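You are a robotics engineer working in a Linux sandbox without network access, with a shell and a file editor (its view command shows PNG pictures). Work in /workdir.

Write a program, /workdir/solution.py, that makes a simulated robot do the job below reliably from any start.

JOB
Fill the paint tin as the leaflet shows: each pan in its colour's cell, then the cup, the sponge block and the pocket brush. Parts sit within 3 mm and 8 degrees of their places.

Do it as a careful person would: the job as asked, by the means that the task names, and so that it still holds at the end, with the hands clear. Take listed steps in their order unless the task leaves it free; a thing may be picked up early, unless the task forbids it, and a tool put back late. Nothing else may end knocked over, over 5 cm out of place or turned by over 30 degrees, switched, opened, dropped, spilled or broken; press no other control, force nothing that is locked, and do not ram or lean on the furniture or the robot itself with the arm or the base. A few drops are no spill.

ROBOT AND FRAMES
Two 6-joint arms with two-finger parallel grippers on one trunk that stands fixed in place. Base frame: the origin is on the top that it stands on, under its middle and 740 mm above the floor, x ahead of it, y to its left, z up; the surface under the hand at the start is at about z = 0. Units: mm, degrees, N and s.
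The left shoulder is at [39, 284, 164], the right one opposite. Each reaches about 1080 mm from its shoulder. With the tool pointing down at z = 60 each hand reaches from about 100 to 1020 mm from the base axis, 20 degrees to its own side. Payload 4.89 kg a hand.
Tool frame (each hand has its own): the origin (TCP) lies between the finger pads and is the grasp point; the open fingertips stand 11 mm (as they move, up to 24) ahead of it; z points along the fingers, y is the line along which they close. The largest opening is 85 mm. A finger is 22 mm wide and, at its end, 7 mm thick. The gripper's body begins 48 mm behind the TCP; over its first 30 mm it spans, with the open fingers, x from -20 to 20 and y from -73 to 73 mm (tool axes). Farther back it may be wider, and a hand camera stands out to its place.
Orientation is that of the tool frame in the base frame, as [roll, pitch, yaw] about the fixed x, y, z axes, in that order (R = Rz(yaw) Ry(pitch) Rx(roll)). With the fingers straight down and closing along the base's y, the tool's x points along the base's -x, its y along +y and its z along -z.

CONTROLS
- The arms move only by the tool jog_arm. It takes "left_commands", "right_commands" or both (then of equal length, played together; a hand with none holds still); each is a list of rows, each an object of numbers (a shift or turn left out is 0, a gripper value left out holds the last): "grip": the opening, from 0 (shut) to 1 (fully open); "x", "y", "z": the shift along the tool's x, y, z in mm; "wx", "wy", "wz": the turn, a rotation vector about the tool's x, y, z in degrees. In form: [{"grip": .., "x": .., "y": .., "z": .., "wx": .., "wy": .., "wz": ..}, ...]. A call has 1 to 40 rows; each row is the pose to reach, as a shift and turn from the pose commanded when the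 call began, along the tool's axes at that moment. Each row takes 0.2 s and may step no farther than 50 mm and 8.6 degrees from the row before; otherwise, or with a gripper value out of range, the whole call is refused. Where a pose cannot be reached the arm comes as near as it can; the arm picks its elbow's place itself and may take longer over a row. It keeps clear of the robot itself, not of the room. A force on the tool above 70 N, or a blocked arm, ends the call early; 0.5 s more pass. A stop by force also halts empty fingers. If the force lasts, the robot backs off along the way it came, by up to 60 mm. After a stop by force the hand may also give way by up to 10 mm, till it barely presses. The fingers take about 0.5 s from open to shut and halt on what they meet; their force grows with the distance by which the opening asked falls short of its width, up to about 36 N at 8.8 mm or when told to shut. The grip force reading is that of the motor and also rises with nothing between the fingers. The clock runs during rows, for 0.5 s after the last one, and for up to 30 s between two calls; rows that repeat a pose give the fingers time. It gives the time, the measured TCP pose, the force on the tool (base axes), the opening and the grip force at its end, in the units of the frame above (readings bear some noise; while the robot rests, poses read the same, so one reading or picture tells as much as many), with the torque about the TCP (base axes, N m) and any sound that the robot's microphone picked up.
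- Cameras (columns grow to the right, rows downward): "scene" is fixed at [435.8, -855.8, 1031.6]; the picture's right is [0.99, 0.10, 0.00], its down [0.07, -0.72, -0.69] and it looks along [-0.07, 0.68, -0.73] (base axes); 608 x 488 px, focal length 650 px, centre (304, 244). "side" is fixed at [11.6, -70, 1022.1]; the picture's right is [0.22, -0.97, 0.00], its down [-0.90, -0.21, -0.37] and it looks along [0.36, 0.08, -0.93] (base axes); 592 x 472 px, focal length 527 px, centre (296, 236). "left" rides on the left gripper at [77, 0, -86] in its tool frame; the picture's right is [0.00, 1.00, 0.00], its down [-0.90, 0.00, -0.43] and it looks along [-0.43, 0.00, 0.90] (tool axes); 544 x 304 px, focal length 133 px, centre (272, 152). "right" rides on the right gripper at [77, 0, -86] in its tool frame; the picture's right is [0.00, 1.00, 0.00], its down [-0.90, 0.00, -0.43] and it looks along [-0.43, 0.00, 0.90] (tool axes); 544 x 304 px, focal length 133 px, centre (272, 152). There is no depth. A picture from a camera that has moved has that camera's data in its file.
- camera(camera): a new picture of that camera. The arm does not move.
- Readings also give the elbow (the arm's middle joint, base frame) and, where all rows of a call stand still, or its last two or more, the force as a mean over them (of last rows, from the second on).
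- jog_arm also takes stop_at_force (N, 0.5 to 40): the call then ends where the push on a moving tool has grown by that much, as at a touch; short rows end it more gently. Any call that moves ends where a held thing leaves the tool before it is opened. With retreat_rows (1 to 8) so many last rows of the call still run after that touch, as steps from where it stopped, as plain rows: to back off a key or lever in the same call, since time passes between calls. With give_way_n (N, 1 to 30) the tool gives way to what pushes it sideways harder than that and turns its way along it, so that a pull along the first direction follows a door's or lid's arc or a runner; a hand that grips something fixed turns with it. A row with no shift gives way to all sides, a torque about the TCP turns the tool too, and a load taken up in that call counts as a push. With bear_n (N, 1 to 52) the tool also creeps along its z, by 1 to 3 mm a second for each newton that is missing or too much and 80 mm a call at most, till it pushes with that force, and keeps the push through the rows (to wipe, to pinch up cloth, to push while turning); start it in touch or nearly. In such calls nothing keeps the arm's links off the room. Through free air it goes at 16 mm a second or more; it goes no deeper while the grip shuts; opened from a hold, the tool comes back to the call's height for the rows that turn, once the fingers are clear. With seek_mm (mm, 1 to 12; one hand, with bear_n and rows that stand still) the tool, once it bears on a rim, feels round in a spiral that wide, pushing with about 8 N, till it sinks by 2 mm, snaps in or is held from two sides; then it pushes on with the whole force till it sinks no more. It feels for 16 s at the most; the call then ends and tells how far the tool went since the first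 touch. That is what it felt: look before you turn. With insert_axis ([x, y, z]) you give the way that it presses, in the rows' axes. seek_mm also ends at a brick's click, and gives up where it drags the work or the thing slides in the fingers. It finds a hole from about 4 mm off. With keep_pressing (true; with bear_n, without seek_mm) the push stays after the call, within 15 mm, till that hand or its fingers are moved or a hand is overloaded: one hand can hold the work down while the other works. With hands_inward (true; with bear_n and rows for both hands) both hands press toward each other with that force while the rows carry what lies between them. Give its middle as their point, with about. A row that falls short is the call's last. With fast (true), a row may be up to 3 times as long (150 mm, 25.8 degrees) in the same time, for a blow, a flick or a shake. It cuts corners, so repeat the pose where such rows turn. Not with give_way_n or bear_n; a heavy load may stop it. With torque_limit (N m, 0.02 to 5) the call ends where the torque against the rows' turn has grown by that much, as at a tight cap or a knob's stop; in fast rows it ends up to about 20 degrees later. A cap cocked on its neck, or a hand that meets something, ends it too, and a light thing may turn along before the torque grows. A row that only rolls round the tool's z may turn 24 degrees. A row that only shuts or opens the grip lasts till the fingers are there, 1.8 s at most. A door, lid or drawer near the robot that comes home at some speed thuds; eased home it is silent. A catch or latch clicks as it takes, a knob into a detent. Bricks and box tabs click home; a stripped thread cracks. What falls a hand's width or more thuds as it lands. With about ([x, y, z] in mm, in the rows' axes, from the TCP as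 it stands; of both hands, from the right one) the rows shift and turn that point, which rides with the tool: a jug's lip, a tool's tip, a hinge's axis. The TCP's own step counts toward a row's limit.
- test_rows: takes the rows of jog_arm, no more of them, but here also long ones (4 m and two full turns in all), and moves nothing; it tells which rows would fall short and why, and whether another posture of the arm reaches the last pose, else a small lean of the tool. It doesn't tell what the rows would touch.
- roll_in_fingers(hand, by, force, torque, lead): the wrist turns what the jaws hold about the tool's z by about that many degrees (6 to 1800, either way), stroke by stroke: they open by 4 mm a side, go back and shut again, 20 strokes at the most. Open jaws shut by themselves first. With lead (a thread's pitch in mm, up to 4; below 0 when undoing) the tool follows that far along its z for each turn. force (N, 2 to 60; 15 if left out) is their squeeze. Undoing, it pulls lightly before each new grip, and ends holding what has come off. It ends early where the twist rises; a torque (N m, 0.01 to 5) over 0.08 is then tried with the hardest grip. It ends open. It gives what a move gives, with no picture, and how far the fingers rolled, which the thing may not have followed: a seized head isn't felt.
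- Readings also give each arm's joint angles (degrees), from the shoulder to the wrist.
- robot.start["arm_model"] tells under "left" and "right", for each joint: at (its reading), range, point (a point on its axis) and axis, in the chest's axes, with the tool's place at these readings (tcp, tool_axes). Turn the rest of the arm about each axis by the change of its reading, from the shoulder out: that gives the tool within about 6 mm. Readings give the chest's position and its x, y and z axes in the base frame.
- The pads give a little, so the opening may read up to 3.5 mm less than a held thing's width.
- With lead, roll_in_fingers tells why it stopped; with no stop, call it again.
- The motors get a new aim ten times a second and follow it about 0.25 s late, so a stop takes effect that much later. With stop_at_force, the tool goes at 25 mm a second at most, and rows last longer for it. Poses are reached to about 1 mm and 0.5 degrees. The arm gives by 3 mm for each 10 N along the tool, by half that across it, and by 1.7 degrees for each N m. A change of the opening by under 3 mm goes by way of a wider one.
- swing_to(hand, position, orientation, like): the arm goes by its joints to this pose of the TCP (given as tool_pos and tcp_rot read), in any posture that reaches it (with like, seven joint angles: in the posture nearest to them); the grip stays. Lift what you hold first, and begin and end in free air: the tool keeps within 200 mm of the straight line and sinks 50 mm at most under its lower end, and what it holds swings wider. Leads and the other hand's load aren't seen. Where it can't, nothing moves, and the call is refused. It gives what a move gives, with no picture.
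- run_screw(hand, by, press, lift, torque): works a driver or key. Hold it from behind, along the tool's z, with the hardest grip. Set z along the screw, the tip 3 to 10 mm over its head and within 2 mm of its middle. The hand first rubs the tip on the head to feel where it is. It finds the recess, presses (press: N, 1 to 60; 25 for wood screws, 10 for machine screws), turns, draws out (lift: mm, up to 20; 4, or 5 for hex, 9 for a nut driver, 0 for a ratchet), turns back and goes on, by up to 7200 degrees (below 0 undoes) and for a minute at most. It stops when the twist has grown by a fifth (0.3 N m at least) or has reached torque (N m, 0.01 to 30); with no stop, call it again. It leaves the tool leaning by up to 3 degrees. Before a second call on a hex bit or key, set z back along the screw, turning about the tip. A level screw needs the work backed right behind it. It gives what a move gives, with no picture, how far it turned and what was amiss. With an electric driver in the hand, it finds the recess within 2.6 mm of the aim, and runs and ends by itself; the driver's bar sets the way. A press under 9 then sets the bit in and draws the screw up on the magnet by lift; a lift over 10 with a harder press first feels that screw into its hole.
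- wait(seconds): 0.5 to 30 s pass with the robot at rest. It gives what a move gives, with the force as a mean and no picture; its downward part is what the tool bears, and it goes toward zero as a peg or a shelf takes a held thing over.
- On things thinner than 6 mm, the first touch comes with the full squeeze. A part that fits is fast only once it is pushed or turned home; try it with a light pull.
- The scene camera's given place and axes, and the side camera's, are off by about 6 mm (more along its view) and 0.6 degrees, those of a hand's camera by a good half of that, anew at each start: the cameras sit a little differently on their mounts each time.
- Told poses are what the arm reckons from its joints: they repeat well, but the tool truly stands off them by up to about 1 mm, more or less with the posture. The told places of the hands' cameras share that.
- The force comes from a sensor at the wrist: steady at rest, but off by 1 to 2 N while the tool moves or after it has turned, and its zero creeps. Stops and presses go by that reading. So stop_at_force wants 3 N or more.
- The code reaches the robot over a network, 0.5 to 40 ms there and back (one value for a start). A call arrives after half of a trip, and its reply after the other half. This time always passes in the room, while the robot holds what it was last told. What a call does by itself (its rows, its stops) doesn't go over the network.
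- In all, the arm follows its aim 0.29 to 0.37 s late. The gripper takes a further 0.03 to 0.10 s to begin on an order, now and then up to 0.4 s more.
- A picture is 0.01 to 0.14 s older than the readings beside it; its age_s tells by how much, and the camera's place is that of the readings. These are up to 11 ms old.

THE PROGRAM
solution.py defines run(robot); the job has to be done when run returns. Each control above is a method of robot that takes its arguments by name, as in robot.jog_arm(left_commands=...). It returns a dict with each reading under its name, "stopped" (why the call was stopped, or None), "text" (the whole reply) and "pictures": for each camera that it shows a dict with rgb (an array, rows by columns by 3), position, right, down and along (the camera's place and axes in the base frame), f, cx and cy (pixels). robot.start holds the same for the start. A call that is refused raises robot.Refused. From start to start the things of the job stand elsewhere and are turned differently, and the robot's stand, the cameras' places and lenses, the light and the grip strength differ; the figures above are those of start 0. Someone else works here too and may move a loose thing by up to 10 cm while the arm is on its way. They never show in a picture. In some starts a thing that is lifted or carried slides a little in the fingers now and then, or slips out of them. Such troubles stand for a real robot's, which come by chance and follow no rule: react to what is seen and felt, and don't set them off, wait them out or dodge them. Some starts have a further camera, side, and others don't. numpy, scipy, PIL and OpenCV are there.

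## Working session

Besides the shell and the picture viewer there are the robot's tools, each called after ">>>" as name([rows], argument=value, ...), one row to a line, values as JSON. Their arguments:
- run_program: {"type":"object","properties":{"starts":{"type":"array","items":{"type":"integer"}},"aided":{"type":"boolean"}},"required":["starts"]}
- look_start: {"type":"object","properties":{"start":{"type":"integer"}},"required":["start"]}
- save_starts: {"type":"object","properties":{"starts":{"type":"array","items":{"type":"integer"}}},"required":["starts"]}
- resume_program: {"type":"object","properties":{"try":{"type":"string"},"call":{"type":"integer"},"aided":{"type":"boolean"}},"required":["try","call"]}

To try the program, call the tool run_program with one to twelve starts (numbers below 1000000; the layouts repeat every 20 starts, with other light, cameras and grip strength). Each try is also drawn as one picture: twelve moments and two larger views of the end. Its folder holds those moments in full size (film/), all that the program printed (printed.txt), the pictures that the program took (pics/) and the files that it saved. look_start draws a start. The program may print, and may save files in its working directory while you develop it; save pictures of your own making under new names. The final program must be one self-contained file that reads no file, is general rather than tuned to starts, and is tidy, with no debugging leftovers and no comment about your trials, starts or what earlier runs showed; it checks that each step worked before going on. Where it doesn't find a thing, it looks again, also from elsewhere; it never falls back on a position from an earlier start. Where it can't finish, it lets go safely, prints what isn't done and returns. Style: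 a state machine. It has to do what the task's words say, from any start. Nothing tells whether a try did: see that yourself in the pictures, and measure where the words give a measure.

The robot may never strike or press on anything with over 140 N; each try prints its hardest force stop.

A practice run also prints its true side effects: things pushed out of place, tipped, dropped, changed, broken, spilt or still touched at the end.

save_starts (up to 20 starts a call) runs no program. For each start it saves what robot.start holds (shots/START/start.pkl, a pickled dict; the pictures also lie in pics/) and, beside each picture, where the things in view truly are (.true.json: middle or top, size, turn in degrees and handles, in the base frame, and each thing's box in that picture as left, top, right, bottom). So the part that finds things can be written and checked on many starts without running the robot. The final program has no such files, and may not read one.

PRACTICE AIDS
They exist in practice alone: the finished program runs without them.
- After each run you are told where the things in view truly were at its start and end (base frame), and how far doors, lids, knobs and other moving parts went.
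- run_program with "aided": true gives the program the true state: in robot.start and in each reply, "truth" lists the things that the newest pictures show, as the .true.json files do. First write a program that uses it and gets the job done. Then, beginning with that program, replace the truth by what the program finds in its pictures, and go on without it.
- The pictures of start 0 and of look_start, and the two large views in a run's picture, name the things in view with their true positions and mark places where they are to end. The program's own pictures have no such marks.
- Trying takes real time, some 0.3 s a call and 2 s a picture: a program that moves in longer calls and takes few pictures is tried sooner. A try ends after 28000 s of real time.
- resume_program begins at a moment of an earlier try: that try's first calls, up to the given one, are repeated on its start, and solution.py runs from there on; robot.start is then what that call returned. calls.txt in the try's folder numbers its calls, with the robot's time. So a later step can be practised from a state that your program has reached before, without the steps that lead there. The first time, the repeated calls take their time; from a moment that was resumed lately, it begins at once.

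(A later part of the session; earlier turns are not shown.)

```bash
cd /workdir; cat src/80_job.py
```

```text
# ---------------------------------------------------------------------------------------------------------------------
# The job
# ---------------------------------------------------------------------------------------------------------------------

LOOKOUTS = ((450, -40, 330), (400, 60, 380), (420, -180, 380), (420, 180, 380))
CHART_POSES = (((118, 26, 62), (0, 20, -20)), ((85, -10, 62), (90, 70, 110)),
               ((70, 26, 62), (180, 160, -160)), ((85, 0, 62), (-90, -70, -110)))
SURVEY_EYES = ((70, 30), (200, 60), (220, 190), (90, 190), (-40, 190), (-40, 385), (90, 385), (220, 385))
TABLE = np.array([95.0, 0, 0]), np.array([250.0, 530])  # the middle and half the size of the area that is searched
TRIES = 10  # for each part
SEARCHES = 3
PEERS = 4


class State(enum.Enum):
    FIND_TIN = enum.auto()
    CALIBRATE = enum.auto()
    SURVEY = enum.auto()
    CHOOSE = enum.auto()
    INSPECT = enum.auto()
    PEER = enum.auto()
    PICK = enum.auto()
    CARRY = enum.auto()
    INSERT = enum.auto()
    PUT_DOWN = enum.auto()
    CHECK = enum.auto()
    SEARCH = enum.auto()
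    RECOVER = enum.auto()
    FINISH = enum.auto()
    DONE = enum.auto()


class Job:
    """The state machine. Each state is a method that returns the next state; any Trouble leads to RECOVER."""

    def __init__(self, robot):
        self.rig, self.room = Rig(robot), Room()
        self.arm = self.rig.right  # the one at work; the other one is parked
        self.sightings = {}  # of the tin, by arm
        self.tries = dict.fromkeys(PLACES, 0)
        self.searches = 0
        self.name = None  # of the place that is to be filled next
        self.part = self.plan = None
        self.views = []  # the close views of that part
        self.holding = False
        self.lost_at = None
        self.troubles = 0

    def run(self):
        state = State.FIND_TIN
        while state is not State.DONE:
            try:
                state = getattr(self, state.name.lower())()
            except (Trouble, self.rig.robot.Refused) as trouble:
                print(f"{state.name.lower()} ({self.name}): {trouble}")
                self.troubles += 1
                state = State.RECOVER if self.troubles < 60 else State.DONE
        missing = [name for name in PLACES if name not in self.room.placed]
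        print("Not in place: " + ", ".join(missing) if missing else "The tin is filled.")

    # Moving and looking

    def space(self):
        return Space(self.room, self.arm, self.part if self.holding else None)

    def use(self, arm):
        if arm is not self.arm:
            self.space().travel(self.arm.park, FULL_OPENING)
            self.arm = arm

    def look(self):
        view = self.arm.look()
        view.evidence = evidence(view, self.room)
        return view

    def look_from(self, eye, target):
        """A view of the target from about this place; None where the hand can't get there."""
        space = self.space()
        for pose in itertools.islice(space.viewpoints(eye, target, FULL_OPENING), 3):
            way = space.way_to(pose, FULL_OPENING)
            if way:
                self.arm.go(way, opening=FULL_OPENING, settle=1)
                return self.look()
        return None

    def look_round(self, target, toward, sights, count):
        """Views of a target, each from a bearing (counted from toward), distance and height."""
        views = []
        for arm in sorted(self.rig.arms, key=lambda arm: abs(target[1] - arm.base[1]) - 120 * (arm is self.arm)):
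            for bearing, distance, height in sights:
                if len(views) < count:
                    self.use(arm)
                    eye = target * (1, 1, 0) + distance * turn(bearing * Z) @ toward + height * Z
                    views += filter(None, [self.look_from(eye, target)])
        return views

    def survey_side(self, shift=(0, 0, 0)):
        eyes = [self.room.tin.world((x, self.arm.sign * y, 215)) + shift for x, y in SURVEY_EYES]
        return list(filter(None, (self.look_from(eye, eye * (1, 1, 0) + 25 * X) for eye in eyes)))

    def load(self):
        return self.plan.grip.local(self.part.kind.skin)

    def check_hold(self):
        if not -4 < self.arm.opening - self.plan.width < 2.5:
            self.holding, self.lost_at = False, self.arm.pose.p
            self.room.loose.remove(self.part)
            raise Trouble(f"the fingers are {self.arm.opening:.1f} mm apart and don't hold it")

    def let_go(self):
        self.part.pose = self.arm.pose @ self.plan.grip.inverse()
        self.arm.grip(self.plan.leaving)
        self.holding = False
        self.arm.go([hover(self.arm.aim, self.plan.leaving)], step=10, settle=1)

    def lower(self, tool, beyond, touch):
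        """Goes down to a pose and on by a little, till a touch. Returns how far above the pose it ended."""
        up = way_up(tool)
        if not self.arm.move([tool.shifted(9 * up)], step=5, touch=touch + 2):
            self.arm.move([tool.shifted(-beyond * up)], step=2, touch=touch, settle=1)
        return (self.arm.pose.p - tool.p) @ up

    # The states

    def find_tin(self):
        for arm in self.rig.arms:
            arm.go([arm.aim.shifted(max(arm.park.p[2] - arm.aim.p[2], 1) * Z), arm.park], opening=FULL_OPENING)
        self.arm = self.rig.right
        for place in LOOKOUTS:
            self.space().travel(Pose(place, DOWN), settle=1)
            view = self.arm.look()
            tin = find_tin(view)
            leaflet = tin and find_leaflet(view, tin)
            if leaflet:
                self.room.tin, self.room.leaflet = tin, leaflet
                return State.CALIBRATE
        print("The tin and its leaflet aren't to be seen.")
        return State.FINISH

    def calibrate(self):
        arm, room = self.arm, self.room
        poses = [min((room.tin @ Pose(place, turn(yaw * Z) @ DOWN) for yaw in yaws),
                     key=lambda pose: strain(arm, pose) == np.inf) for place, yaws in CHART_POSES]
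        sightings = []
        for pose in sorted(poses, key=lambda pose: arm.posture(pose).twist):
            self.space().travel(pose, FULL_OPENING, settle=2)
            view = arm.look()
            sightings += filter(None, [sight_tin(view, find_chart(view, room.tin))])
        if len(sightings) < 3:
            raise Trouble(f"the {arm.side} camera doesn't make out the chart")
        room.tin = calibrate(arm, [edges for _, edges in sightings], room.tin, bool(self.sightings))
        self.views += [edges.view for _, edges in sightings]
        arm.balance = white_balance([edges.view for _, edges in sightings], room.tin)
        return State.SURVEY

    def survey(self):
        arm, room = self.arm, self.room
        self.views += self.survey_side()
        sightings = filter(None, (sight_tin(view, room.tin) for view in self.views if view.arm is arm))
        room.tin = calibrate(arm, [edges for _, edges in sightings], room.tin, bool(self.sightings))
        self.sightings[arm] = True
        if len(self.sightings) < 2:
            self.use(self.rig.other(arm))
            return State.CALIBRATE
        room.leaflet = refit_leaflet(self.views, room.leaflet)
        for view in self.views:
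            view.evidence = evidence(view, room)
        find_parts(self.views, room, room.tin.world(TABLE[0]), TABLE[1])
        return State.CHOOSE

    def choose(self):
        """Takes up the next place in the leaflet's order. Pans that hide their paint are turned up first."""
        self.name = next((name for name in PLACES if name not in self.room.placed and self.tries[name] < TRIES), None)
        if not self.name:
            return State.FINISH
        self.tries[self.name] += 1
        named = name_parts(self.room)
        unnamed = [part for part in self.room.loose if part.kind is PAN and part not in named.values()]
        self.part = named.get(self.name)
        if not self.part and self.name in COLOURS and not self.lost_at is not None:
            self.part = max(unnamed, key=lambda part: part.merit, default=None)
        return State.INSPECT if self.part else State.SEARCH

    def inspect(self):
        """Looks at the part closely, from three sides."""
        part, room = self.part, self.room
        middle = part.pose.world(part.look.seat.p * (part.kind is BRUSH))
        on_side = 50 < part.tilt < 130 and part.kind is not BRUSH
        toward = unit(part.pose.R[:, 2 if on_side or part.kind is BRUSH else 1] * (1, 1, 0))
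        sights = [(bearing, 115 if on_side else 70, 160) for bearing in (0, 180)]
        sights += [(90, 70, 160), (270, 70, 160), (45, 90, 200), (225, 90, 200), (135, 90, 200), (315, 90, 200)]
        self.views = self.look_round(middle, toward, sights, 3)
        find_parts(self.views, room, middle, np.array([25.0, 25.0]))
        self.part = min(room.loose, key=lambda other: np.linalg.norm(other.pose.p - part.pose.p), default=None)
        if not self.part or np.linalg.norm(self.part.pose.p - part.pose.p) > 25:
            self.lost_at = middle
            return State.SEARCH
        if self.part.look in (SIDE, END):
            face_paint(self.part, self.views, part.pose)
        return State.PEER if self.part.look is BLANK else State.PICK

    def peer(self):
        """Tells the white pan's top from any pan's bottom, by the rim round the paint, seen from very near."""
        part = self.part
        top = part.seen.p
        sights = [(bearing, distance, top[2] + height) for distance, height in ((48, 48), (55, 62), (62, 90))
                  for bearing in (0, 180, 90, 270)]
        views = self.look_round(top, unit(part.pose.R[:, 0] * (1, 1, 0)), sights, PEERS)
        if not has_rim(part, views):
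            part.pose = part.pose @ Pose(R=turn(180 * Y))
        return State.PICK

    def pick(self):
        part = self.part
        name = self.name if name_parts(self.room).get(self.name) is part else None
        if not name and part.upright:
            return State.CHOOSE
        for plan in itertools.islice(plans(self.room, self.rig, part, name), 8):
            self.use(plan.arm)
            tool = part.pose @ plan.grip
            above = hover(tool, plan.taking)
            way = self.space().way_to(above, plan.taking)
            if way and self.arm.reaches(way + [tool, above, hover(plan.goal @ plan.grip, plan.width), plan.goal @ plan.grip]):
                break
        else:
            raise Trouble("no grip has room")
        self.plan = plan
        self.arm.go(way, opening=plan.taking, settle=1)
        view = self.look()
        seen = part.seen
        merit, again = part.look.fit([view], seen, (1, 1, 0.3, 1, 1, 3))
        note("hover", merit=merit, gap=again.gap(seen))
        if view.shows(seen.world(part.look.patch)).all() and (merit < 0.35 or again.gap(seen)[0] > 2.5):
            print("it has moved")
            return State.CHOOSE
        settle(part, self.views + [view], self.room)
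        tool = part.pose @ plan.grip
        self.arm.go([hover(tool, plan.taking)])
        if self.lower(tool, 0, 4) > 1.5:
            raise Trouble("the fingers met something on the way down")
        self.arm.grip(plan.width - 10)
        self.holding = True
        self.check_hold()
        slip = plan.grip.R @ tool.local(self.arm.pose.p) * np.abs(1 - np.abs(plan.grip.R[:, 1]))
        plan.grip = plan.grip.shifted(slip)
        note("gripped", slip=slip)
        return State.CARRY

    def carry(self):
        plan, load = self.plan, self.load()
        self.arm.move([hover(self.arm.aim, plan.width, load)], step=10)
        self.check_hold()
        note("lifted")
        way = self.space().way_to(hover(plan.goal @ plan.grip, plan.width, load), load=load)
        if not way:
            raise Trouble("no clear way with it in the hand")
        stopped = self.arm.move(way, step=25, settle=2)
        self.check_hold()
        if stopped:
            raise Trouble(stopped)
        return State.INSERT if plan.final else State.PUT_DOWN

    def insert(self):
        plan, room = self.plan, self.room
        view = self.look()
        hidden = [Solid(self.arm.pose @ plan.grip.inverse(), self.part.kind.half + 3)]
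        hidden += [part.solid for part in room.placed.values()]
        sighting = sight_tin(view.without([solid.corners() for solid in hidden]), room.tin)
        shift = np.zeros(3)
        if sighting:
            shift = (sighting[0] @ room.tin.inverse() @ plan.goal).p - plan.goal.p
        tool = (plan.goal @ plan.grip).shifted(shift * (1, 1, 0))
        self.arm.go([hover(tool, plan.width, self.load())])
        height = self.lower(tool, 0 if self.part.kind is BRUSH else 3, 3.5)
        note("insert", shift=shift, height=height, seen=bool(sighting))
        self.check_hold()
        if height > 2:
            self.arm.feel_in()
            height = self.arm.pose.p[2] - tool.p[2]
            note("seek", height=height, moved=self.arm.pose.p - tool.p, text=str(self.rig.readings["stopped"])[28:60])
            self.check_hold()
        if height > 2:
            raise Trouble(f"it stays {height:.1f} mm above its seat")
        self.let_go()
        return State.CHECK

    def put_down(self):
        self.look()
        height = self.lower(self.plan.goal @ self.plan.grip, 4, 3.5)
        note("put down", height=height)
        self.check_hold()
        self.let_go()
        return State.INSPECT

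    def check(self):
        part = self.part
        view = self.look()
        place = self.room.tin @ PLACES[self.name]
        merit, seen = part.look.fit([view], place @ part.look.seat, (2, 2, 0.01, 0.01, 0.01, 5))
        note("check", merit=merit, gap=seen.gap(place @ part.look.seat))
        part.pose = place
        self.room.loose.remove(part)
        self.room.placed[self.name] = part
        self.searches = 0
        return State.CHOOSE

    def search(self):
        """Looks round the place where a part was lost, or else over the whole table."""
        room = self.room
        if self.lost_at is not None:
            middle, self.lost_at = self.lost_at * (1, 1, 0), None
            sights = [(bearing, 90, 215) for bearing in (0, 90, 180, 270, 45, 135, 225, 315)]
            find_parts(self.look_round(middle, X, sights, 4), room, middle, np.array([130.0, 130.0]))
            return State.CHOOSE
        self.searches += 1
        views = []
        for arm in (self.arm, self.rig.other(self.arm)):
            self.use(arm)
            views += self.survey_side(turn(137 * self.searches * Z) @ (45 * X) + 15 * Z)
        find_parts(views, room, room.tin.world(TABLE[0]), TABLE[1] + 30)
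        return State.CHOOSE

    def recover(self):
        """Puts down what the hand holds, and draws the hand up."""
        if self.holding:
            plan, load = self.plan, self.load()
            self.arm.move([hover(self.arm.aim, plan.width, load)], step=10)
            self.part.pose = self.arm.pose @ plan.grip.inverse()
            goals = on_spots(free_spots(self.room, self.rig, self.part), self.part.kind, plan.goal.R)
            for goal in sorted(goals, key=lambda goal: strain(self.arm, goal @ plan.grip) + 0.2 * goal.gap(self.part.pose)[0]):
                if stroke_is_clear(self.space(), goal @ plan.grip, (plan.width, plan.width + 8), 0.3):
                    self.plan = replace(plan, goal=goal, leaving=plan.width + 8, final=False)
                    return State.CARRY
        self.arm.move([hover(self.arm.aim, self.arm.opening)], step=10)
        return State.CHOOSE if len(self.sightings) == 2 else State.FIND_TIN

    def finish(self):
        self.space().travel(self.arm.park, FULL_OPENING)
        return State.DONE


def face_paint(part, views, believed):
    """Of a pan that lies on a side: makes its z point to the paint, which is darker or more colourful than the
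    bottom. Where the two faces look alike, the direction that was believed before stays."""
    paintedness = []
    for end in (1, -1):
        normal = end * part.pose.R[:, 2]
        points = part.pose.world(grid((-4, 0, 4), (-7, 0, 7), (7.3 * end,)))
        view = min(views, key=lambda view: angle(view.camera.p - part.pose.p, normal))
        colour = np.median(view.colours(points), 0)
        paintedness.append(np.linalg.norm(tint(colour)) - np.log(colour.max() + 20))
    lead = paintedness[0] - paintedness[1] + 0.15 * np.sign(part.pose.R[:, 2] @ believed.R[:, 2])
    note("paint side", p=np.array(paintedness))
    if lead < 0:
        part.pose = part.pose @ Pose(R=turn(180 * part.look.seat.R[:, 2]))


def has_rim(part, views):
    return True


def run(robot):
    Job(robot).run()
```

```bash
cd /workdir; cat src/40_tin.py src/50_shapes.py src/60_room.py
```

```text
# ---------------------------------------------------------------------------------------------------------------------
# The tin, in its own frame: the origin is on the table under the middle of its base, and x points to the open lid
# ---------------------------------------------------------------------------------------------------------------------

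COLOURS = {"white": (222, 222, 226), "yellow": (215, 192, 47), "orange": (210, 116, 48), "red": (195, 50, 47),
           "pink": (220, 115, 179), "purple": (102, 62, 143), "blue": (52, 101, 192), "teal": (45, 154, 169),
           "green": (74, 146, 60), "brown": (122, 80, 56), "grey": (137, 141, 149), "black": (56, 55, 57)}
MAT_TOP, FLOOR, PAPER, WALL_TOP, RING_TOP, RIM_TOP, POST_TOP = 9.0, 13.0, 13.75, 17.75, 19.25, 24.85, 28.0
MAT_X, MAT_Y = (-75.5, 203.5), (-358.5, 358.5)
TIN_X, TIN_Y = (-62.5, 191.0), (-107.7, 107.7)
HINGE_X, RIM = (60.4, 68.4), 3.25
CELLS = dict(zip(COLOURS, grid((29.1, -28.85), 85.75 - 24 * np.arange(6), (FLOOR,))))
SWATCHES = dict(zip(COLOURS, grid((161.15, 103.2), 85.65 - 24 * np.arange(6), (PAPER,))))
CUP_RING, SPONGE_FRAME = np.array([31.55, -78.1, FLOOR]), np.array([-30.8, -78.0, FLOOR])
CRADLES = (-14.0, 66.0)  # the y of the two that hold the brush
SWATCH_HALF = np.array([16.15, 10.2])
PAPER_X = 127.0  # blank paper, between the rows of swatches
CHART = np.mean(list(SWATCHES.values()), 0)
CHART_EDGES = joined([rectangle_edges(middle, SWATCH_HALF, 4.5) for middle in SWATCHES.values()])
INSERT_EDGES = joined([rectangle_edges((*middle[:2], WALL_TOP), (15.6, 10.3), 7) for middle in CELLS.values()]
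                      + [rectangle_edges((*SPONGE_FRAME[:2], WALL_TOP), half, 6) for half in ((14, 17.9), (16.9, 20.7))]
                      + [circle_edges((*CUP_RING[:2], RING_TOP), radius, 20) for radius in (18.2, 21.2)])


def tin_edges(view, tin):
    """The edges of the chart and the cells, and those of the black rim that stand out from this view."""
    eye = tin.local(view.camera.p)
    lines = []
    for side in (-1, 1):
        if side * eye[1] < 95:
            lines += [((x - 21, side * TIN_Y[1], RIM_TOP), (x + 21, side * TIN_Y[1], RIM_TOP)) for x in (0, 128)]
            lines += [((x - 43, side * (TIN_Y[1] - RIM), PAPER), (x + 43, side * (TIN_Y[1] - RIM), PAPER))
                      for x in (0, 128)]
    for low, high in ((TIN_X[0], TIN_X[0] + RIM), HINGE_X, (TIN_X[1] - RIM, TIN_X[1])):
        near, far = (high, low) if eye[0] > high else (low, high)
        if abs(eye[0] - near) > 12 and TIN_X[0] < eye[0] < TIN_X[1]:
            lines += [((near, -90, PAPER), (near, 90, PAPER)), ((far, -60, RIM_TOP), (far, 60, RIM_TOP))]
    return joined([CHART_EDGES, INSERT_EDGES] + [line_edge(a, b, 9) for a, b in lines])


def tin_plan(xs, ys):
    """How the open tin looks from above."""
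    x, y = np.meshgrid(xs, ys, indexing="ij")
    plan = np.full((*x.shape, 3), 215, np.float32)
    rim = np.minimum(np.abs(np.abs(x - 64) - 126), np.abs(x - 64)) < 5
    plan[rim | (np.abs(y) > 103)] = 45
    for name, middle in SWATCHES.items():
        plan[(np.abs(x - middle[0]) < SWATCH_HALF[0]) & (np.abs(y - middle[1]) < SWATCH_HALF[1])] = COLOURS[name]
    return cv2.GaussianBlur(plan, (0, 0), 0.8)


def match_tin(view, guess, xs, ys, step, reach, yaws):
    """Slides a part of the tin's plan over the view, up to reach from a guess. Returns the likeness and the pose."""
    template = tin_plan(np.arange(*xs, step), np.arange(*ys, step))
    pivot = np.array([np.mean(xs), np.mean(ys), 0])
    best = -1.0, guess
    for yaw in yaws:
        frame = guess @ Pose(pivot, turn(yaw * Z)) @ Pose(-pivot)
        plan = view.plan(frame.shifted(PAPER * Z), *(np.arange(a - reach, b + reach, step) for a, b in (xs, ys)))
        _, likeness, _, (column, row) = cv2.minMaxLoc(cv2.matchTemplate(plan, template, cv2.TM_CCOEFF_NORMED))
        if likeness > best[0]:
            best = likeness, frame @ Pose((row * step - reach, column * step - reach, 0))
    return best


def find_tin(view):
    """The tin's pose, to a few mm, in a picture from high above; None if it isn't in it."""
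    whole = (TIN_X[0] - 2, TIN_X[1] + 2), (TIN_Y[0] - 2, TIN_Y[1] + 2)
    _, tin = match_tin(view, Pose(view.camera.p * (1, 1, 0)), *whole, 4, 400, np.arange(0, 360, 6))
    likeness, tin = match_tin(view, tin, *whole, 2, 20, np.arange(-5, 6))
    return tin if likeness > 0.5 else None


def find_chart(view, tin):
    """The tin's pose as the colour chart gives it in a view whose camera isn't calibrated yet."""
    _, tin = match_tin(view, tin, (80, 184), (-52, 102), 1, 20, (-2, -1, 0, 1, 2))
    chart, _ = fit_outline([view], tin @ Pose(CHART), lambda *_: (CHART_EDGES[0] - CHART, CHART_EDGES[1]),
                           (3, 3, 5, 1, 1, 1), (2, 2, 1.5, 1.2))
    return chart @ Pose(-CHART)


def sight_tin(view, tin):
    """The tin's pose as this view alone gives it, and its edges there; None where they aren't found."""
    tin, edges = fit_outline([view], tin, tin_edges, (1.5, 1.5, 0.7, 0.15, 0.15, 0.4), (2.5, 2, 1.5, 1.2, 1))
    hits, share = agreement(tin, edges)
    return (tin, edges[0]) if hits > 80 and share > 0.5 else None


def calibrate(arm, sightings, tin, tin_known):
    """Finds how the camera sits on the hand from the tin's edges, seen with the hand turned in several ways.
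    The first arm gives the tin's pose, which is returned; the second one gets an offset that makes it agree."""
    def misses(x):
        mount, moved = Pose(x[:3], turn(x[3:6])), tin.nudged(np.r_[x[6:8], 0, 0, 0, x[8]])
        return np.concatenate([edges.misses(moved, edges.view.told @ mount) for edges in sightings])

    x = solve(misses, np.zeros(9), np.array([8, 8, 8, 1, 1, 1, 30, 30, 3.0]), rounds=25)
    if np.median(np.abs(misses(x))) > 0.5:
        raise Trouble(f"the {arm.side} camera's pictures of the tin don't agree")
    seen = tin.nudged(np.r_[x[6:8], 0, 0, 0, x[8]])
    arm.recalibrate(Pose(x[:3], turn(x[3:6])), tin.p - seen.p if tin_known else np.zeros(3))
    return tin if tin_known else seen


def white_balance(views, tin):
    """The colour of white in these views, from the chart's blank paper."""
    patches = [tin.world((PAPER_X, *middle[1:]) + grid((-2, 0, 2), (-5, 0, 5), (0,))) for middle in SWATCHES.values()]
    whites = [np.median(sample(view.rgb, view.pixels(patch)), 0)
              for view in views for patch in patches[:6] if view.shows(patch).all()]
    unclipped = sorted(whites, key=np.max)[:len(whites) // 2 + 1]
    return np.median([white / white.mean() for white in unclipped], 0).astype(np.float32)


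def tin_stops(tin):
    """The wooden blocks that keep the tin in its place."""
    spans = [((-72, -62), (73, 103)), ((191, 200), (73, 103)), ((-57, -27), (108, 117)), ((156, 186), (108, 117))]
    return [block(tin, xs, side * np.array(ys), (MAT_TOP, 21)) for xs, ys in spans for side in (-1, 1)]


def tin_solids(tin):
    """The tin's floor and rim, the cells' walls, the brush's cradles and the stops."""
    solids = [block(tin, TIN_X, TIN_Y, (0, FLOOR)), block(tin, (-48, -10), (-99, 99), (0, WALL_TOP)),
              block(tin, (10, 48), (-48, 99), (0, WALL_TOP)),
              block(tin @ Pose(CUP_RING), (-21.3, 21.3), (-21.3, 21.3), (0, RING_TOP - FLOOR), round=True)]
    solids += [block(tin, xs, TIN_Y, (0, RIM_TOP))
               for xs in ((TIN_X[0], TIN_X[0] + RIM), HINGE_X, (TIN_X[1] - RIM, TIN_X[1]))]
    for side in (-1, 1):
        solids.append(block(tin, TIN_X, (side * TIN_Y[1], side * (TIN_Y[1] - RIM)), (0, RIM_TOP)))
        solids += [block(tin, (side * 6.5, side * 9.5), (y - 3, y + 3), (0, POST_TOP)) for y in CRADLES]
    return solids + [block(tin, (-6.5, 6.5), (y - 3, y + 3), (0, 22)) for y in CRADLES] + tin_stops(tin)


# ---------------------------------------------------------------------------------------------------------------------
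# The leaflet, in its own frame: the origin is on the table under the middle of its foot, and it leans back along x
# ---------------------------------------------------------------------------------------------------------------------

SHEET = Pose((0, 0, 4.75), turn(-60 * Y))
SHEET_X, SHEET_Y = (0.0, 297.0), (-210.0, 210.0)


def sheet_edges(view, leaflet):
    points, directions = rectangle_edges((SHEET_X[1] / 2, 0, 0), (SHEET_X[1] / 2, SHEET_Y[1]), 12)
    return SHEET.world(points), directions @ SHEET.R.T


def find_leaflet(view, tin):
    """The leaflet's pose, to about a cm, in a picture from high above; None if it isn't in it."""
    paper = view.rgb.min(2) / (view.rgb.max(2) + 1)
    paper = cv2.GaussianBlur(np.minimum(paper, 0.85) * (view.rgb.max(2) > 90), (0, 0), 1)

    def border(inset):
        return SHEET.world(np.vstack([grid((inset,), np.linspace(-200, 200, 16), (0,)),
                                      grid(np.linspace(15, 120, 6), (inset - 210, 210 - inset), (0,))]))

    places = tin.world(grid(np.arange(200, 440, 6), np.arange(-240, 241, 6), (0,)))
    best = 0.12, None
    for yaw in np.arange(-20, 21, 2):
        axes = turn(yaw * Z) @ tin.R
        inside, outside = (view.pixels(places[:, None] + border(inset) @ axes.T) for inset in (6, -7))
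        shown = (sample(view.free, inside) > 0.99) & (sample(view.free, outside) > 0.99)
        contrast = ((sample(paper, inside) - sample(paper, outside)) * shown).sum(1) / np.maximum(shown.sum(1), 20)
        if contrast.max() > best[0]:
            best = contrast.max(), Pose(places[contrast.argmax()], axes)
    return best[1] and refit_leaflet([view], best[1])


def refit_leaflet(views, leaflet):
    return fit_outline(views, leaflet, sheet_edges, (10, 10, 0.01, 0.01, 0.01, 2), (4, 3, 2, 1.5))[0]


def leaflet_solids(leaflet):
    """The sheet and its stand."""
    return [block(leaflet @ SHEET, SHEET_X, SHEET_Y, (-6, 1)), block(leaflet, (0, 195), SHEET_Y, (0, 10))]


# ---------------------------------------------------------------------------------------------------------------------
# The parts' shapes. A part's z is up when it stands upright; the brush's z points to its red end.
# ---------------------------------------------------------------------------------------------------------------------

class Wire:
    """Points along a shape's edges. Each entry is an outline, the normals of the two faces that meet there, and
    whether the edge is a true one or only shows in the silhouette of a round side."""

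    def __init__(self, entries):
        self.points, self.directions = joined([outline for outline, *_ in entries])
        self.normals = np.vstack([np.stack(np.broadcast_arrays(a, b, outline[0])[:2], 1)
                                  for outline, a, b, _ in entries])
        self.sharp = np.concatenate([np.full(len(outline[0]), sharp) for outline, *_, sharp in entries])

    def outline(self, view, pose):
        """The edges that a view shows, but for the inner one of a face that it sees edge on."""
        facing = (self.normals * unit(pose.local(view.camera.p) - self.points)[:, None]).sum(2)
        least, most = facing.min(1), facing.max(1)
        shown = ((least < 0) & (most > 0)) | (self.sharp & (least > 0.15))
        return self.points[shown], self.directions[shown]


def box_edges(half, step, sharp=True):
    entries = []
    for (along, a, b), (i, j) in itertools.product(((X, Y, Z), (Y, Z, X), (Z, X, Y)), grid((-1, 1), (-1, 1))):
        ends = [(end * along + i * a + j * b) * half for end in (-1, 1)]
        entries.append((line_edge(*ends, step), i * a, j * b, sharp))
    return entries


def cylinder_edges(radius, half_length, step):
    entries = []
    for end in (-1, 1):
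        ring = circle_edges(end * half_length * Z, radius, int(2 * np.pi * radius / step) + 1)
        entries.append((ring, end * Z, unit(ring[0] * (1, 1, 0)), True))
    for around in np.arange(0, 360, 15):
        before, spoke, after = turn(np.outer(around + np.array([-7.5, 0, 7.5]), Z)) @ X
        entries.append((line_edge(radius * spoke - half_length * Z, radius * spoke + half_length * Z, step),
                        before, after, False))
    return entries


class Kind:
    """A box, or a cylinder about its z."""

    def __init__(self, name, size, round=False):
        self.name, self.half, self.round = name, np.array(size) / 2, round
        if round:
            self.skin = np.vstack([circle_edges(z, self.half[0], 16)[0]
                                   for z in along_line(-self.half * Z, self.half * Z, 11)])
        else:
            points = grid(*[np.linspace(-1, 1, 4)] * 3)
            self.skin = points[np.abs(points).max(1) == 1] * self.half

    def edges(self, step):
        return cylinder_edges(*self.half[1:], step) if self.round else box_edges(self.half, step)

    def extent(self, directions):
        """How far it reaches from its middle in these directions, given in its own frame."""
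        reach = np.abs(directions) * self.half
        return np.linalg.norm(reach[..., :2], axis=-1) + reach[..., 2] if self.round else reach.sum(-1)


PAN = Kind("pan", (19, 30, 15))
SPONGE = Kind("sponge block", (34, 26, 18))
CUP = Kind("cup", (34, 34, 22), round=True)
BRUSH = Kind("brush", (11.5, 11.5, 120), round=True)

# The parts' places in the tin, in the leaflet's order. Of each step's three pans the middle one goes first: a cradle
# stands at its end, so the fingers need the room at its sides.
PLACES = {name: Pose(CELLS[name] + PAN.half * Z, turn(90 * Z))
          for name in np.reshape(list(CELLS), (4, 3))[:, [1, 0, 2]].ravel().tolist()}
PLACES[CUP.name] = Pose(CUP_RING + CUP.half * Z)
PLACES[SPONGE.name] = Pose(SPONGE_FRAME + SPONGE.half * Z, turn(90 * Z))
PLACES[BRUSH.name] = Pose((0, np.mean(CRADLES), 27), turn(-90 * Z) @ turn(90 * Y))


@dataclass(eq=False)
class Part:
    look: "Look"
    pose: Pose
    colour: np.ndarray
    merit: float
    flat: bool = False  # lies level on the ground

    @property
    def kind(self):
        return self.look.kind

    @property
    def solid(self):
        return Solid(self.pose, self.kind.half, self.kind.round)

    @property
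    def tilt(self):
        return angle(self.pose.R[:, 2], Z)

    @property
    def upright(self):
        return self.flat and self.tilt < 5

    @property
    def seen(self):
        """The pose of its look. A pan's bottom has the look of the white pan's top."""
        return self.pose @ self.seat

    @property
    def seat(self):
        return Pose(R=turn(180 * Y)) @ self.look.seat if self.look is BLANK and self.tilt > 90 else self.look.seat
# ---------------------------------------------------------------------------------------------------------------------
# What stands on the table, and the ways between it
# ---------------------------------------------------------------------------------------------------------------------

AMPLE = 8.0  # a clearance that needs no more care


def ball_gap(a, b):
    return (np.linalg.norm(a[:, None, :3] - b[None, :, :3], axis=2) - a[:, None, 3] - b[None, :, 3]).min()


def within(points, xs, ys, margin=0):
    return (np.abs(points[..., :2] - (np.mean(xs), np.mean(ys))) < (np.ptp(xs) / 2 + margin,
                                                                     np.ptp(ys) / 2 + margin)).all(-1)


def placed_balls(pose, local):
    return np.column_stack([pose.world(local[:, :3]), local[:, 3]])


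class Room:
    """All that is known about the table."""

    def __init__(self):
        self.tin = self.leaflet = None
        self.rests = []  # the blocks on which the brush lay
        self.loose = []  # the parts that aren't in their places yet
        self.placed = {}  # those that are, by name

    def in_tin(self, points, margin=0):
        return within(self.tin.local(points), TIN_X, TIN_Y, margin)

    def ground(self, points):
        """The height of the table, the mat or the tin's floor under these points."""
        return np.where(self.in_tin(points), FLOOR, MAT_TOP * within(self.tin.local(points), MAT_X, MAT_Y))

    def furniture(self):
        """The table, the robot's mast, the leaflet and the wall behind it."""
        solids = [block(Pose(), (-2000, 2000), (-2000, 2000), (-100, 0)),
                  block(Pose(), (-60, 60), (-60, 60), (0, 1100), round=True)]
        if self.leaflet:
            wall = self.leaflet.p[0] + 200
            solids += leaflet_solids(self.leaflet) + [block(Pose(), (wall, wall + 100), (-2000, 2000), (0, 2000))]
        return solids

    def fixtures(self):
        return [block(self.tin, MAT_X, MAT_Y, (-10, MAT_TOP))] + tin_solids(self.tin) + self.rests if self.tin else []

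    def solids(self, without=None):
        parts = self.loose + list(self.placed.values())
        return self.furniture() + self.fixtures() + [part.solid for part in parts if part is not without]


class Space:
    """The room that one arm has, with the other one at a given pose and, if so, one part left out."""

    def __init__(self, room, arm, without=None, other_at=None):
        self.arm = arm
        self.all, self.furniture = Obstacles(room.solids(without)), Obstacles(room.furniture())
        other = arm.rig.other(arm)
        pose = other_at or other.pose
        posture = other.posture(pose)
        self.other = placed_balls(pose, np.vstack([hand_shape(FULL_OPENING)[1], balls((0, 0, 0), 55)]))
        if posture:
            self.other = np.vstack([self.other, posture.wrist, posture.links, posture.stand])

    def fingers(self, pose, opening):
        return self.all.distance(pose.world(hand_shape(opening)[0]), AMPLE).min()

    def body(self, pose, opening):
        """The clearance of the arm and the hand behind the fingers, less an allowance for their rough model."""
        posture = self.arm.posture(pose)
        if posture is None or abs(posture.twist) > TWIST_LIMIT:
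            return -np.inf
        hand = placed_balls(pose, hand_shape(opening)[1])
        limbs = np.vstack([posture.wrist, posture.links[3:]])
        front = np.vstack([hand, posture.wrist, placed_balls(pose, balls((0, 0, 0), 45))])
        return min((self.all.distance(hand[:, :3], 60) - hand[:, 3]).min() - 2,
                   (self.furniture.distance(limbs[:, :3], 90) - limbs[:, 3]).min() - 15,
                   ball_gap(front, posture.stand) - 32, ball_gap(front, posture.links[:7]) - 25,
                   ball_gap(hand, posture.links[10:]) - 2,
                   ball_gap(np.vstack([front, limbs]), self.other) - 10, AMPLE)

    def clearance(self, pose, opening, load=None):
        """Of the whole arm; load is a held part's skin in the tool frame."""
        gap = min(self.body(pose, opening), self.fingers(pose, opening))
        return gap if load is None else min(gap, self.all.distance(pose.world(load), AMPLE).min())

    def ways(self, goal, opening, load=None):
        """Clear ways from where the arm is to the goal, the low and short ones first."""
        start = self.arm.aim
        need = min(self.clearance(start, opening, load), self.clearance(goal, opening, load), AMPLE - 1) - 1

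        def raised(pose, height):
            return pose.shifted(max(height - pose.p[2], 0) * Z)

        halfway = self.arm.between(start, goal, step=np.linalg.norm(goal.p - start.p) / 1.5 + 1, turn_step=360)[0]
        outward = unit((halfway.p - self.arm.base) * (1, 1, 0))
        detours = [None, -80 * X, 100 * outward, 100 * X, -160 * X, 220 * outward]
        low = min(start.p[2], goal.p[2])
        for detour, lift in itertools.product(detours, (0, 15, 40, 80, 140, 220, 300)):
            middle = [] if detour is None else [raised(halfway.shifted(detour), low + lift)]
            for way in ([raised(start, low + lift), *middle, raised(goal, low + lift), goal], [*middle, goal]):
                way = [p for p, before in zip(way, [start] + way) if max(before.gap(p)) > 1e-6] or [goal]
                if all(self.clearance(pose, opening, load) >= need for pose in self.arm.way(way, step=14)):
                    yield way

    def way_to(self, goal, opening=None, load=None):
        """A clear way that the robot can go while the fingers go to the opening; None if there is none."""
        widest = self.arm.opening if opening is None else max(opening, self.arm.opening)
        return next(filter(self.arm.reaches, itertools.islice(self.ways(goal, widest, load), 12)), None)

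    def travel(self, goal, opening=None, settle=0):
        way = self.way_to(goal, opening)
        if not way:
            raise Trouble(f"no clear way for the {self.arm.side} arm")
        self.arm.go(way, opening=opening, settle=settle)

    def viewpoints(self, eye, target, opening):
        """Clear poses that put the camera at eye with the target well in its picture, the easiest first."""
        poses = []
        for lean, yaw in itertools.product((0, 20, -20, 40), np.arange(0, 360, 30)):
            axes = turn(yaw * Z) @ self.arm.level @ turn(-lean * Y)
            ahead, aside, down = axes.T @ (target - eye) * (-1, 1, 1)
            if -22 < np.degrees(np.arctan2(ahead - 20, down)) and ahead < 0.62 * down and abs(aside) < 1.1 * down:
                pose = Pose(eye - axes @ CAMERA_IN_TOOL, axes)
                posture = self.arm.posture(pose)
                if posture:
                    poses.append((abs(posture.twist - self.arm.twist) + 8 * abs(lean), pose))
        for _, pose in sorted(poses, key=lambda entry: entry[0]):
            if self.clearance(pose, opening) >= AMPLE - 1:
                yield pose
```

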